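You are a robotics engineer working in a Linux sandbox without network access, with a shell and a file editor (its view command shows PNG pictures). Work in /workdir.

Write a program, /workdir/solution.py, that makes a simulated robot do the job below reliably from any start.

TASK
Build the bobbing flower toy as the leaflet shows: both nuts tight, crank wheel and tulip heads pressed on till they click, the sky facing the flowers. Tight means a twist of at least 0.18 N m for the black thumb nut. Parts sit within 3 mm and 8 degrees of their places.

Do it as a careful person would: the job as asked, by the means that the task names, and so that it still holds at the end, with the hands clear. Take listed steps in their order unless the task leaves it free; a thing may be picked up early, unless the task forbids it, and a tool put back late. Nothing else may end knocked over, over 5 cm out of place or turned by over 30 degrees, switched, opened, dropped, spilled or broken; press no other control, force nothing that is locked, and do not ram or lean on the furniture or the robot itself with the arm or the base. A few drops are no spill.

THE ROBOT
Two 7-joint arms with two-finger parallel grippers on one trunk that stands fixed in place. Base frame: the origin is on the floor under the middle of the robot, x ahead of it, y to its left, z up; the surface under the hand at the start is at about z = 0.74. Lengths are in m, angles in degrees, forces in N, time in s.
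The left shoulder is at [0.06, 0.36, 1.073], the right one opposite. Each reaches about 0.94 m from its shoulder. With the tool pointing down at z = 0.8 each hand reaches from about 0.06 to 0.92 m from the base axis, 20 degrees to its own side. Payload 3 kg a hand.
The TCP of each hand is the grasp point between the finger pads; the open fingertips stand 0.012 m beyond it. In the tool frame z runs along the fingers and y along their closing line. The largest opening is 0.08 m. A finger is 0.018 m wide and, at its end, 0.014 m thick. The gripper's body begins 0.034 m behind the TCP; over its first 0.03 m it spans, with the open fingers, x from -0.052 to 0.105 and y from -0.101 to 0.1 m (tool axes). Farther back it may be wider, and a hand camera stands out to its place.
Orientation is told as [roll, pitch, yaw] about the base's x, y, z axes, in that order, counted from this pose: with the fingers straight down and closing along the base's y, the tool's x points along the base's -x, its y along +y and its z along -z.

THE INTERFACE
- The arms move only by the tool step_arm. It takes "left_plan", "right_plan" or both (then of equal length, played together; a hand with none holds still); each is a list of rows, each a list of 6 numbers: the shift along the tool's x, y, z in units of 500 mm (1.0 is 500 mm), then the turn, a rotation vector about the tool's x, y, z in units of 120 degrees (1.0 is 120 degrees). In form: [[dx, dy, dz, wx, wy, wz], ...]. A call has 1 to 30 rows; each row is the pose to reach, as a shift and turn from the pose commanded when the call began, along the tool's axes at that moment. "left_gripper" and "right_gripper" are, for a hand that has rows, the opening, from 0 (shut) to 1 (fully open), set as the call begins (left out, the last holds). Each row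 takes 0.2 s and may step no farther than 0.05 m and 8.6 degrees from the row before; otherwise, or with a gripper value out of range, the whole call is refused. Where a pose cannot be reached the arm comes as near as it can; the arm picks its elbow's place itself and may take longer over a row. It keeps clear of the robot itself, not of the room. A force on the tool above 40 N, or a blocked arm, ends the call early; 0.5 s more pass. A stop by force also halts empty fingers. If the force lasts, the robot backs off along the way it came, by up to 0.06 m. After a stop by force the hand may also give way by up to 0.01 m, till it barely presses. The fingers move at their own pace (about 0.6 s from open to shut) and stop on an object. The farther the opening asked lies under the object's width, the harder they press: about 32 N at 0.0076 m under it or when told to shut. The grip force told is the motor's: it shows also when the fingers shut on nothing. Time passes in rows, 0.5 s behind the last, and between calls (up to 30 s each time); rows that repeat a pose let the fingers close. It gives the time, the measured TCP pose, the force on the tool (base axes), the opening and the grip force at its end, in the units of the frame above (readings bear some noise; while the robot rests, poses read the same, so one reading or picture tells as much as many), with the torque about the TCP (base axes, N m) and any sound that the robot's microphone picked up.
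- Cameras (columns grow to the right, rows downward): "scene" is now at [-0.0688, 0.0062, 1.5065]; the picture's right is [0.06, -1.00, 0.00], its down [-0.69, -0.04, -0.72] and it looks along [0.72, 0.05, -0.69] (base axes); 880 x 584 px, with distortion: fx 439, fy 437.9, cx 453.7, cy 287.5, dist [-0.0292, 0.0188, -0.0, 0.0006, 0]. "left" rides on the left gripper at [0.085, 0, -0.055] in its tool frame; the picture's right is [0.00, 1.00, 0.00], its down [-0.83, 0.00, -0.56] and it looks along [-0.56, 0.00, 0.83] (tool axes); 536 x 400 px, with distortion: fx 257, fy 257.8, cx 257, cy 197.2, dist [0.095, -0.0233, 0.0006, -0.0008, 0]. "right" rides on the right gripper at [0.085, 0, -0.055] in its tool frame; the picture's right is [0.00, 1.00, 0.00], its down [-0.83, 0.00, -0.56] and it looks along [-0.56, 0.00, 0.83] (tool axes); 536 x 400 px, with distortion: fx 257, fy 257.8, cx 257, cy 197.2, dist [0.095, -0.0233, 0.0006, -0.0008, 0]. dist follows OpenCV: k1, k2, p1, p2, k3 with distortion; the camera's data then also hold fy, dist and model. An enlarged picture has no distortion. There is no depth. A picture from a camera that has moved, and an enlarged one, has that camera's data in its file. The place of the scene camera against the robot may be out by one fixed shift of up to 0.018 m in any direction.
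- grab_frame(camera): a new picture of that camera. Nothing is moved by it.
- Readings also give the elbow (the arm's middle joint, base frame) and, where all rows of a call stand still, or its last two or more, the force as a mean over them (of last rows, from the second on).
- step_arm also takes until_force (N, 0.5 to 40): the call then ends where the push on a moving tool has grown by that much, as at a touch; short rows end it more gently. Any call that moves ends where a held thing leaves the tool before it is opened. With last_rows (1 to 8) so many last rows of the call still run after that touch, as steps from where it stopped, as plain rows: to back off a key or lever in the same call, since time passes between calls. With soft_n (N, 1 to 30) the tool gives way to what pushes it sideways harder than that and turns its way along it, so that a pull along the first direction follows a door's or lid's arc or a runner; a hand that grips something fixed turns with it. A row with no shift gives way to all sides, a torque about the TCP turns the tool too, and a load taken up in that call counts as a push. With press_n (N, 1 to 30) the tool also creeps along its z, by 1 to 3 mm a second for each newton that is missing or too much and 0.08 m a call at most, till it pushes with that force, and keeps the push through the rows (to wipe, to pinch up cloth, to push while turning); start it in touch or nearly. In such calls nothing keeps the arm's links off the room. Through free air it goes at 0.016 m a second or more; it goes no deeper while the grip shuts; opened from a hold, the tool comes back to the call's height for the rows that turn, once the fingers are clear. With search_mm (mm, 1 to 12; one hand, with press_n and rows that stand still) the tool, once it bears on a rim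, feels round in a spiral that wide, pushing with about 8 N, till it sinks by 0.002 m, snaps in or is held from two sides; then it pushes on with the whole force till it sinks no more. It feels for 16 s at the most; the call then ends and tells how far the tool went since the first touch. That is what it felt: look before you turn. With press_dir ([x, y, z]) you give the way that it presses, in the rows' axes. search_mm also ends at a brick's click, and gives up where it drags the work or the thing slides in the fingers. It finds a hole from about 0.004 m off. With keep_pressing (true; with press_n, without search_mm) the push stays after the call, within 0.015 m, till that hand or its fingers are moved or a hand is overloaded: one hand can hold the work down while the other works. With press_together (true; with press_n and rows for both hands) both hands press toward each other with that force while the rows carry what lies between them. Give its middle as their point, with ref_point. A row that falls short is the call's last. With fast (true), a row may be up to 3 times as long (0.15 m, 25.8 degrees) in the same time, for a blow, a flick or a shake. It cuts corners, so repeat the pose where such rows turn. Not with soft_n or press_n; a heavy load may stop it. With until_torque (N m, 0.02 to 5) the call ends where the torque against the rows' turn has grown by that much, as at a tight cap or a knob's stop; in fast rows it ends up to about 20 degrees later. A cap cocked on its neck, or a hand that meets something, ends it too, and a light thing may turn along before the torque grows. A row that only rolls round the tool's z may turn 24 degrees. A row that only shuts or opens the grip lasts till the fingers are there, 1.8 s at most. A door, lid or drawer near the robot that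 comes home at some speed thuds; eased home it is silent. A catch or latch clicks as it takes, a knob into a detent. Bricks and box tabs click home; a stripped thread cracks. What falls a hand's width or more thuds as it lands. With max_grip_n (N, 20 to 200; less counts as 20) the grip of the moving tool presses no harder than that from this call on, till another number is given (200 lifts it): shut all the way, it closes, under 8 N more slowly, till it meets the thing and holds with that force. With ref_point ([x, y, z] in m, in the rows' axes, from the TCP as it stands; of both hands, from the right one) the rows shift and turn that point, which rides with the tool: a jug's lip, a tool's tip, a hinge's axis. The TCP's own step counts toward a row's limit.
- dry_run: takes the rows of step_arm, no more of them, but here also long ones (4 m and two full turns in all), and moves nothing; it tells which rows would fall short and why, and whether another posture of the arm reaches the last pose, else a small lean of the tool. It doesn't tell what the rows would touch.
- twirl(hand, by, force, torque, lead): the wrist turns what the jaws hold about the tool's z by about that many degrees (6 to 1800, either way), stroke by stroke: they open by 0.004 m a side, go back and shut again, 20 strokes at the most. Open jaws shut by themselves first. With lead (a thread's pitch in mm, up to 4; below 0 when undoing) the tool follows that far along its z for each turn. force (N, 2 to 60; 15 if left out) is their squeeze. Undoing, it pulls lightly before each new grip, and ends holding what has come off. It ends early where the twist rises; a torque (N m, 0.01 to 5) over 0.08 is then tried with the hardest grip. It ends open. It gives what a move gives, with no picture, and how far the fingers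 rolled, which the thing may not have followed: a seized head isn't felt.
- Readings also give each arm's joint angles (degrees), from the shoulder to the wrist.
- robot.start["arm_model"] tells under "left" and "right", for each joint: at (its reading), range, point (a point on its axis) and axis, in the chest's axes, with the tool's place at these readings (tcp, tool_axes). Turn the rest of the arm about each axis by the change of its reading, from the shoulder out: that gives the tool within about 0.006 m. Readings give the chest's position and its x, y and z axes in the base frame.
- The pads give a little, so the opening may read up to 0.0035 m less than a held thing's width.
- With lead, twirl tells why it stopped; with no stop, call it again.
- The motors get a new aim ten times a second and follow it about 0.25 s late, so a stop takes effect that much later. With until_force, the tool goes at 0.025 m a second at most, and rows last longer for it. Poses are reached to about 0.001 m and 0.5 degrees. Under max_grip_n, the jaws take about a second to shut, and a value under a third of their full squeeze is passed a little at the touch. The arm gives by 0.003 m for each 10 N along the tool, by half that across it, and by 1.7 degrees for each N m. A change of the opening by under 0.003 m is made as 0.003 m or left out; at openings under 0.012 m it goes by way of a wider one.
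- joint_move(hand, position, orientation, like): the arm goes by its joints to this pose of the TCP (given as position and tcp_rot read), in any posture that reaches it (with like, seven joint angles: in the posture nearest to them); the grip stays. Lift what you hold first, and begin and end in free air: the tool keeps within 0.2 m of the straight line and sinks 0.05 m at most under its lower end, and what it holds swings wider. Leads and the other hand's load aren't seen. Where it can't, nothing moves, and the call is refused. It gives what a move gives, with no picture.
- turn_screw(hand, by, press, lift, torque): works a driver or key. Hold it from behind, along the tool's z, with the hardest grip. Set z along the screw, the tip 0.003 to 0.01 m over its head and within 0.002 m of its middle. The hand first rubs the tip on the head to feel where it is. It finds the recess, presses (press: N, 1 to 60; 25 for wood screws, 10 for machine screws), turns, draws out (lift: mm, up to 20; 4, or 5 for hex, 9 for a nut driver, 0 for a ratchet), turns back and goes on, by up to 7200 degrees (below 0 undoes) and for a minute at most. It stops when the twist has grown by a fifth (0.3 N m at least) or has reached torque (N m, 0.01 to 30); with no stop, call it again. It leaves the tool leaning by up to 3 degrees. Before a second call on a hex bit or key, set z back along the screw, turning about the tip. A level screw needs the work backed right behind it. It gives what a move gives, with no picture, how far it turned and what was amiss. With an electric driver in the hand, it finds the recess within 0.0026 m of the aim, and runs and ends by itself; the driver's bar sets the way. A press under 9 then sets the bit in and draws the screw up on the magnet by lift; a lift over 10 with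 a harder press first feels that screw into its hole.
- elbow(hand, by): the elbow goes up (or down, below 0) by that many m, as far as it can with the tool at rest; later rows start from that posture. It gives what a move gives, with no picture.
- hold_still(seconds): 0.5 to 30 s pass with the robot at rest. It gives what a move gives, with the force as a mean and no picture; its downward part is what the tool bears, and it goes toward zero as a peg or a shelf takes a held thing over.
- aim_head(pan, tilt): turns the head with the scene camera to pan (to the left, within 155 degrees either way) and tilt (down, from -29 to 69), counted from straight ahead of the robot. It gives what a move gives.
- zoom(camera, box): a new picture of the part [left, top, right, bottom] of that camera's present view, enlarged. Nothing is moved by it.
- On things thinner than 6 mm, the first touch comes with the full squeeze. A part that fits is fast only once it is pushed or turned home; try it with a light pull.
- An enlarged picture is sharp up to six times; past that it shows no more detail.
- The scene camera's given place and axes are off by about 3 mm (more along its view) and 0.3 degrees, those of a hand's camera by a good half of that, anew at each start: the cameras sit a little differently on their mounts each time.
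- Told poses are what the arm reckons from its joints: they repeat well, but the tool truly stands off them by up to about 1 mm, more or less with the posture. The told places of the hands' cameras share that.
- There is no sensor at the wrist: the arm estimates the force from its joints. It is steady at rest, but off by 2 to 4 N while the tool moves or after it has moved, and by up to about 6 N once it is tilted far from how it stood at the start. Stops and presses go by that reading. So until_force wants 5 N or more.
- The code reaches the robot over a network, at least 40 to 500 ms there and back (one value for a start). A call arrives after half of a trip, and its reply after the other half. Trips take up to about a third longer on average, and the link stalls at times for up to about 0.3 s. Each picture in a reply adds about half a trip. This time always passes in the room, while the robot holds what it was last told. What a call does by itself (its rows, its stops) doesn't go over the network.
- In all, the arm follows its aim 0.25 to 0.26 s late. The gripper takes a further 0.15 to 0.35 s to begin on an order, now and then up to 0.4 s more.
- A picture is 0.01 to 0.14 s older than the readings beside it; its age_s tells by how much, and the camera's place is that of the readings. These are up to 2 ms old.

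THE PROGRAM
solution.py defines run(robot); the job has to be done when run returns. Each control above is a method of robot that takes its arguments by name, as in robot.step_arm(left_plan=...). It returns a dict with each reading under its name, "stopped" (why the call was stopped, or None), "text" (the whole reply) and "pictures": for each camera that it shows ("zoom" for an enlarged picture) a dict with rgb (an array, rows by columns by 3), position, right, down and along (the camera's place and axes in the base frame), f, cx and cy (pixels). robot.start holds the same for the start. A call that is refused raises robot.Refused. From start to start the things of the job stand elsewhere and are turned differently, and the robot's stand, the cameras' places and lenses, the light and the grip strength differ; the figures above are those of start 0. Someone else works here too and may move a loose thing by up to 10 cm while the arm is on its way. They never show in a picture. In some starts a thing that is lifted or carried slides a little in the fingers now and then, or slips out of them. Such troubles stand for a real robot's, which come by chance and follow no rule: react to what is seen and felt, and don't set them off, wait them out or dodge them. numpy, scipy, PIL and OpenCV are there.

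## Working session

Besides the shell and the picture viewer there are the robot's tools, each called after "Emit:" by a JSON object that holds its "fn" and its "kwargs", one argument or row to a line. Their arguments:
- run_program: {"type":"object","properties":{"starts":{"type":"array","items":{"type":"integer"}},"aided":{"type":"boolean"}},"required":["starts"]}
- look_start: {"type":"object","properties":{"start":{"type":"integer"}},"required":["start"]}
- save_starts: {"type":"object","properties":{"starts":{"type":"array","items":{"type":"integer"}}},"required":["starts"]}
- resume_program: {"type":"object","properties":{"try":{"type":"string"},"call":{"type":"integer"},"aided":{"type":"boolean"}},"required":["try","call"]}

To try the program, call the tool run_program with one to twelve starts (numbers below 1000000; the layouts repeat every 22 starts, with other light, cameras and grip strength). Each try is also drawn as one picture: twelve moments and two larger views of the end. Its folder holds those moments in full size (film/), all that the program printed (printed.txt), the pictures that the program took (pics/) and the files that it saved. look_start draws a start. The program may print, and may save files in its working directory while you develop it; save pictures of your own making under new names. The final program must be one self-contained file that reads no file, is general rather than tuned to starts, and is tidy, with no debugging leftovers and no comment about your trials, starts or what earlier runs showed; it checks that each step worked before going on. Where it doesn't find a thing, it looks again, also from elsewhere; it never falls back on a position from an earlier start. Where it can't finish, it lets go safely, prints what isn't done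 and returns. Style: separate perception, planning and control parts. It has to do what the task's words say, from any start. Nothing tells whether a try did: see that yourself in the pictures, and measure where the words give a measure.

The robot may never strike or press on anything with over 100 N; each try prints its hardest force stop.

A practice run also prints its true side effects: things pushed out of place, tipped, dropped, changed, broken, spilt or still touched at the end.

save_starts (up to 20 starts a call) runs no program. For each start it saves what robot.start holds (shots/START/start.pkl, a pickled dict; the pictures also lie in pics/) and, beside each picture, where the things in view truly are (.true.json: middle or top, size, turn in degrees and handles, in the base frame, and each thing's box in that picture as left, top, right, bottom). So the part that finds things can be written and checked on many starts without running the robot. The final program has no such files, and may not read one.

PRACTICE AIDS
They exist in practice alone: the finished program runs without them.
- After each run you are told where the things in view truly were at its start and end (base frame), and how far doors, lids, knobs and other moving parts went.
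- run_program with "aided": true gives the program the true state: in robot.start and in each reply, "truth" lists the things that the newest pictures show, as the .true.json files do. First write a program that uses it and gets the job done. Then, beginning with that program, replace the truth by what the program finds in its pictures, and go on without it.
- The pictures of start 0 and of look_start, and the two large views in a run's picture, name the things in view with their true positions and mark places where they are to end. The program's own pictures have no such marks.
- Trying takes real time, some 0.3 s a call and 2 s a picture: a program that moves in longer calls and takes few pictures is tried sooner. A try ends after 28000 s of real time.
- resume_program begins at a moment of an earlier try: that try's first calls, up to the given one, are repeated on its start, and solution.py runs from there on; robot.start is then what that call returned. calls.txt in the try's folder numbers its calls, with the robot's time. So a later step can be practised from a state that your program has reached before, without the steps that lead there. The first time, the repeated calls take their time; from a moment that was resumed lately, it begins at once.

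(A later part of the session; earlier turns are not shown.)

Emit:
{"fn": "run_program", "kwargs": {
  "starts": [1,2,3,4,5,6],
  "aided": true
}}

```text
start 1: the program ran to its end; ended at 1673 s after 505 calls; force stops 0; side effects: none; picture: runs/049_start1/film.png
truly, at the start (base frame, m): crank toy base middle [0.789, 0.051, 0.798], turned -88.0 degrees; blue side wall middle [0.588, 0.389, 0.791], turned -58.0 degrees; blue side wall middle [0.618, 0.34, 0.791], turned -58.0 degrees; camshaft middle [0.671, 0.03, 0.773], turned 103.0 degrees; green deck middle [0.571, 0.092, 0.753], turned -86.0 degrees; medium green stem middle [0.865, -0.309, 0.809], turned -79.0 degrees; leaf pair middle [0.671, -0.159, 0.747], turned -108.0 degrees; long green stem middle [0.848, -0.219, 0.821], turned -79.0 degrees; leaf pair middle [0.656, -0.239, 0.747], turned -67.0 degrees; short green stem middle [0.857, -0.264, 0.798], turned -79.0 degrees; leaf pair middle [0.63, -0.338, 0.747], turned -86.0 degrees; red toadstool middle [0.839, -0.173, 0.784], turned -79.0 degrees; white fence middle [0.809, 0.355, 0.775], turned -106.0 degrees; sky board middle [0.868, 0.337, 0.852], turned -106.0 degrees; black thumb nut middle [0.576, -0.126, 0.748], turned -82.0 degrees; black thumb nut middle [0.589, -0.176, 0.748], turned -61.0 degrees
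truly, at the end (base frame, m): crank toy base middle [0.735, 0.044, 0.798], turned -93.0 degrees; blue side wall middle [0.741, 0.159, 0.789], turned -93.0 degrees; blue side wall middle [0.729, -0.071, 0.789], turned -93.0 degrees; camshaft middle [0.735, 0.037, 0.801], turned 177.0 degrees; green deck middle [0.735, 0.044, 0.845], turned -93.0 degrees; medium green stem middle [0.865, -0.309, 0.809], turned -79.0 degrees; leaf pair middle [0.671, -0.159, 0.747], turned -108.0 degrees; long green stem middle [0.848, -0.219, 0.821], turned -79.0 degrees; leaf pair middle [0.656, -0.239, 0.747], turned -67.0 degrees; short green stem middle [0.857, -0.264, 0.798], turned -79.0 degrees; leaf pair middle [0.63, -0.338, 0.747], turned -86.0 degrees; red toadstool middle [0.839, -0.173, 0.784], turned -79.0 degrees; white fence middle [0.809, 0.355, 0.775], turned -106.0 degrees; sky board middle [0.868, 0.337, 0.852], turned -106.0 degrees; black thumb nut middle [0.576, -0.126, 0.748], turned -82.0 degrees; black thumb nut middle [0.674, 0.035, 0.768], turned -43.0 degrees
['nut', 'nut', 'crank wheel'] 505 calls 1049 s real 1612.6 s robot

start 2: the program ran to its end; ended at 1323 s after 424 calls; force stops 0; side effects: none; picture: runs/049_start2/film.png
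truly, at the start (base frame, m): crank toy base middle [0.798, 0.036, 0.798], turned -90.0 degrees; blue side wall middle [0.703, 0.383, 0.791], turned -85.0 degrees; blue side wall middle [0.708, 0.325, 0.791], turned -85.0 degrees; camshaft middle [0.655, 0.039, 0.773], turned 102.0 degrees; green deck middle [0.574, 0.028, 0.753], turned -95.0 degrees; medium green stem middle [0.834, -0.311, 0.809], turned -106.0 degrees; leaf pair middle [0.665, -0.14, 0.747], turned -101.0 degrees; long green stem middle [0.861, -0.223, 0.821], turned -106.0 degrees; leaf pair middle [0.654, -0.253, 0.747], turned -58.0 degrees; short green stem middle [0.847, -0.267, 0.798], turned -106.0 degrees; leaf pair middle [0.611, -0.323, 0.747], turned -89.0 degrees; red toadstool middle [0.874, -0.179, 0.784], turned -106.0 degrees; white fence middle [0.859, 0.311, 0.775], turned -78.0 degrees; sky board middle [0.919, 0.324, 0.852], turned -78.0 degrees; black thumb nut middle [0.608, -0.141, 0.748], turned -72.0 degrees; black thumb nut middle [0.553, -0.206, 0.748], turned -111.0 degrees
truly, at the end (base frame, m): crank toy base middle [0.758, 0.126, 0.798], turned -103.0 degrees; blue side wall middle [0.784, 0.238, 0.789], turned -103.0 degrees; blue side wall middle [0.707, 0.009, 0.788], turned -135.0 degrees; camshaft middle [0.643, 0.042, 0.773], turned -5.0 degrees; green deck middle [0.574, 0.028, 0.753], turned -95.0 degrees; medium green stem middle [0.834, -0.311, 0.809], turned -106.0 degrees; leaf pair middle [0.665, -0.14, 0.747], turned -101.0 degrees; long green stem middle [0.861, -0.223, 0.821], turned -106.0 degrees; leaf pair middle [0.654, -0.253, 0.747], turned -58.0 degrees; short green stem middle [0.847, -0.267, 0.798], turned -106.0 degrees; leaf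 pair middle [0.611, -0.323, 0.747], turned -89.0 degrees; red toadstool middle [0.874, -0.179, 0.784], turned -106.0 degrees; white fence middle [0.863, 0.32, 0.775], turned -78.0 degrees; sky board middle [0.924, 0.333, 0.852], turned -78.0 degrees; black thumb nut middle [0.608, -0.141, 0.748], turned -72.0 degrees; black thumb nut middle [0.553, -0.206, 0.748], turned -111.0 degrees
['wall', 'camshaft', 'deck', 'nut', 'nut', 'crank wheel'] 424 calls 925 s real 1322.6 s robot

start 3: the program ran to its end; ended at 2464 s after 732 calls; force stops 0; side effects: toy crank on the floor; picture: runs/049_start3/film.png
truly, at the start (base frame, m): crank toy base middle [0.803, 0.027, 0.798], turned -81.0 degrees; blue side wall middle [0.679, 0.408, 0.791], turned -102.0 degrees; blue side wall middle [0.667, 0.351, 0.791], turned -102.0 degrees; camshaft middle [0.659, 0.028, 0.773], turned 93.0 degrees; green deck middle [0.567, 0.082, 0.753], turned -94.0 degrees; medium green stem middle [0.838, -0.321, 0.809], turned -90.0 degrees; leaf pair middle [0.672, -0.15, 0.747], turned -127.0 degrees; long green stem middle [0.838, -0.229, 0.821], turned -90.0 degrees; leaf pair middle [0.623, -0.249, 0.747], turned -63.0 degrees; short green stem middle [0.838, -0.275, 0.798], turned -90.0 degrees; leaf pair middle [0.682, -0.235, 0.747], turned -94.0 degrees; red toadstool middle [0.838, -0.183, 0.784], turned -90.0 degrees; white fence middle [0.826, 0.336, 0.775], turned -102.0 degrees; sky board middle [0.887, 0.323, 0.852], turned -102.0 degrees; black thumb nut middle [0.616, -0.154, 0.748], turned -100.0 degrees; black thumb nut middle [0.564, -0.132, 0.748], turned -92.0 degrees
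truly, at the end (base frame, m): crank toy base middle [0.727, 0.03, 0.798], turned -95.0 degrees; blue side wall middle [0.737, 0.145, 0.789], turned -95.0 degrees; blue side wall middle [0.716, -0.084, 0.789], turned 85.0 degrees; camshaft middle [0.727, 0.023, 0.799], turned 175.0 degrees; green deck middle [0.727, 0.03, 0.845], turned -95.0 degrees; medium green stem middle [0.839, -0.332, 0.809], turned -91.0 degrees; leaf pair middle [0.672, -0.15, 0.747], turned -127.0 degrees; long green stem middle [0.841, -0.24, 0.821], turned -91.0 degrees; leaf pair middle [0.623, -0.249, 0.747], turned -63.0 degrees; short green stem middle [0.84, -0.286, 0.798], turned -91.0 degrees; leaf pair middle [0.682, -0.235, 0.747], turned -94.0 degrees; red toadstool middle [0.842, -0.195, 0.784], turned -91.0 degrees; white fence middle [0.826, 0.336, 0.775], turned -102.0 degrees; sky board middle [0.887, 0.323, 0.852], turned -102.0 degrees; black thumb nut middle [0.715, 0.124, 0.852], turned -155.0 degrees; black thumb nut middle [0.738, -0.063, 0.852], turned 137.0 degrees
['crank wheel'] 732 calls 1469 s real 2449.1 s robot

start 4: the program ran to its end; ended at 963 s after 337 calls; force stops 0; side effects: toy nut0 on the floor; picture: runs/049_start4/film.png
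truly, at the start (base frame, m): crank toy base middle [0.793, 0.02, 0.798], turned -93.0 degrees; blue side wall middle [0.679, 0.39, 0.791], turned -75.0 degrees; blue side wall middle [0.694, 0.334, 0.791], turned -75.0 degrees; camshaft middle [0.672, 0.051, 0.773], turned 101.0 degrees; green deck middle [0.592, 0.027, 0.753], turned -92.0 degrees; medium green stem middle [0.822, -0.319, 0.809], turned -93.0 degrees; leaf pair middle [0.655, -0.168, 0.747], turned -134.0 degrees; long green stem middle [0.826, -0.227, 0.821], turned -93.0 degrees; leaf pair middle [0.683, -0.235, 0.747], turned -70.0 degrees; short green stem middle [0.824, -0.273, 0.798], turned -93.0 degrees; leaf pair middle [0.627, -0.332, 0.747], turned -52.0 degrees; red toadstool middle [0.828, -0.181, 0.784], turned -93.0 degrees; white fence middle [0.853, 0.35, 0.775], turned -71.0 degrees; sky board middle [0.912, 0.37, 0.852], turned -71.0 degrees; black thumb nut middle [0.548, -0.139, 0.748], turned -98.0 degrees; black thumb nut middle [0.627, -0.24, 0.748], turned -108.0 degrees
truly, at the end (base frame, m): crank toy base middle [0.743, 0.028, 0.798], turned -94.0 degrees; blue side wall middle [0.751, 0.143, 0.789], turned -94.0 degrees; blue side wall middle [0.735, -0.086, 0.789], turned 86.0 degrees; camshaft middle [0.742, 0.022, 0.801], turned -4.0 degrees; green deck middle [0.742, 0.029, 0.845], turned -94.0 degrees; medium green stem middle [0.822, -0.319, 0.809], turned -93.0 degrees; leaf pair middle [0.655, -0.168, 0.747], turned -134.0 degrees; long green stem middle [0.826, -0.227, 0.821], turned -93.0 degrees; leaf pair middle [0.683, -0.235, 0.747], turned -70.0 degrees; short green stem middle [0.824, -0.273, 0.798], turned -93.0 degrees; leaf pair middle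 [0.627, -0.332, 0.747], turned -52.0 degrees; red toadstool middle [0.828, -0.181, 0.784], turned -93.0 degrees; white fence middle [0.853, 0.35, 0.775], turned -71.0 degrees; sky board middle [0.912, 0.37, 0.852], turned -71.0 degrees; black thumb nut middle [0.627, -0.24, 0.748], turned -108.0 degrees; red crank wheel middle [0.711, 0.274, 0.772], turned -75.0 degrees
['nut', 'nut', 'crank wheel'] 337 calls 685 s real 906.6 s robot

start 5: the program ran to its end; ended at 539 s after 148 calls; force stops 0; side effects: none; picture: runs/049_start5/film.png
truly, at the start (base frame, m): crank toy base middle [0.814, 0.054, 0.798], turned -94.0 degrees; blue side wall middle [0.63, 0.381, 0.791], turned -98.0 degrees; blue side wall middle [0.621, 0.324, 0.791], turned -98.0 degrees; camshaft middle [0.677, 0.07, 0.773], turned 101.0 degrees; green deck middle [0.582, 0.08, 0.753], turned -83.0 degrees; medium green stem middle [0.84, -0.297, 0.809], turned -92.0 degrees; leaf pair middle [0.698, -0.141, 0.747], turned -107.0 degrees; long green stem middle [0.843, -0.205, 0.821], turned -92.0 degrees; leaf pair middle [0.659, -0.227, 0.747], turned -85.0 degrees; short green stem middle [0.841, -0.251, 0.798], turned -92.0 degrees; leaf pair middle [0.684, -0.363, 0.747], turned -34.0 degrees; red toadstool middle [0.844, -0.159, 0.784], turned -92.0 degrees; white fence middle [0.817, 0.333, 0.775], turned -88.0 degrees; sky board middle [0.88, 0.335, 0.852], turned -88.0 degrees; black thumb nut middle [0.592, -0.092, 0.748], turned -57.0 degrees; black thumb nut middle [0.617, -0.193, 0.748], turned -81.0 degrees
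truly, at the end (base frame, m): crank toy base middle [0.777, 0.029, 0.798], turned -97.0 degrees; blue side wall middle [0.562, -0.28, 0.746], turned -99.0 degrees; blue side wall middle [0.621, 0.324, 0.791], turned -98.0 degrees; camshaft middle [0.677, 0.07, 0.773], turned 101.0 degrees; green deck middle [0.582, 0.08, 0.753], turned -83.0 degrees; medium green stem middle [0.84, -0.297, 0.809], turned -92.0 degrees; leaf pair middle [0.698, -0.141, 0.747], turned -107.0 degrees; long green stem middle [0.843, -0.205, 0.821], turned -92.0 degrees; leaf pair middle [0.659, -0.227, 0.747], turned -85.0 degrees; short green stem middle [0.841, -0.251, 0.798], turned -92.0 degrees; leaf pair middle [0.684, -0.363, 0.747], turned -34.0 degrees; red toadstool middle [0.844, -0.159, 0.784], turned -92.0 degrees; white fence middle [0.817, 0.333, 0.775], turned -88.0 degrees; sky board middle [0.88, 0.335, 0.852], turned -88.0 degrees; black thumb nut middle [0.592, -0.092, 0.748], turned -57.0 degrees; black thumb nut middle [0.617, -0.193, 0.748], turned -81.0 degrees
['wall', 'wall', 'camshaft', 'deck', 'nut', 'nut', 'crank wheel'] 148 calls 505 s real 475.6 s robot

start 6: the program ran to its end; ended at 2696 s after 905 calls; force stops 0; side effects: none; picture: runs/049_start6/film.png
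truly, at the start (base frame, m): crank toy base middle [0.812, 0.073, 0.798], turned -83.0 degrees; blue side wall middle [0.636, 0.364, 0.791], turned -93.0 degrees; blue side wall middle [0.633, 0.306, 0.791], turned -93.0 degrees; camshaft middle [0.663, 0.025, 0.773], turned 101.0 degrees; green deck middle [0.583, 0.064, 0.753], turned -84.0 degrees; medium green stem middle [0.835, -0.331, 0.809], turned -121.0 degrees; leaf pair middle [0.688, -0.171, 0.747], turned -114.0 degrees; long green stem middle [0.882, -0.252, 0.821], turned -121.0 degrees; leaf pair middle [0.579, -0.22, 0.747], turned -90.0 degrees; short green stem middle [0.859, -0.291, 0.798], turned -121.0 degrees; leaf pair middle [0.6, -0.294, 0.747], turned -44.0 degrees; red toadstool middle [0.906, -0.213, 0.784], turned -121.0 degrees; white fence middle [0.826, 0.361, 0.775], turned -72.0 degrees; sky board middle [0.885, 0.38, 0.852], turned -72.0 degrees; black thumb nut middle [0.553, -0.125, 0.748], turned -117.0 degrees; black thumb nut middle [0.621, -0.165, 0.748], turned -73.0 degrees
truly, at the end (base frame, m): crank toy base middle [0.783, 0.031, 0.798], turned -106.0 degrees; blue side wall middle [0.646, 0.168, 0.764], turned -30.0 degrees; blue side wall middle [0.633, 0.306, 0.791], turned -93.0 degrees; camshaft middle [0.663, 0.023, 0.773], turned -180.0 degrees; green deck middle [0.583, 0.064, 0.753], turned -84.0 degrees; medium green stem middle [0.835, -0.331, 0.809], turned -121.0 degrees; leaf pair middle [0.688, -0.171, 0.747], turned -114.0 degrees; long green stem middle [0.882, -0.252, 0.821], turned -121.0 degrees; leaf pair middle [0.579, -0.22, 0.747], turned -90.0 degrees; short green stem middle [0.859, -0.291, 0.798], turned -121.0 degrees; leaf pair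 middle [0.6, -0.294, 0.747], turned -44.0 degrees; red toadstool middle [0.906, -0.213, 0.784], turned -121.0 degrees; white fence middle [0.826, 0.361, 0.775], turned -72.0 degrees; sky board middle [0.885, 0.38, 0.852], turned -72.0 degrees; black thumb nut middle [0.553, -0.125, 0.748], turned -117.0 degrees; black thumb nut middle [0.621, -0.165, 0.748], turned -73.0 degrees
['wall', 'wall', 'camshaft', 'deck', 'nut', 'nut', 'crank wheel'] 905 calls 1565 s real 2695.9 s robot
```

```bash
cd /workdir && ls && wc -l src/*.py
```

```text
dev
pics
runs
shots
solution.py
src
start0
tools
   111 src/10_geometry.py
   244 src/20_shapes.py
   156 src/25_things.py
   357 src/30_vision.py
   254 src/35_world.py
   715 src/50_planning.py
   161 src/60_control.py
   669 src/70_job.py
    47 src/80_steps.py
  2714 total
```

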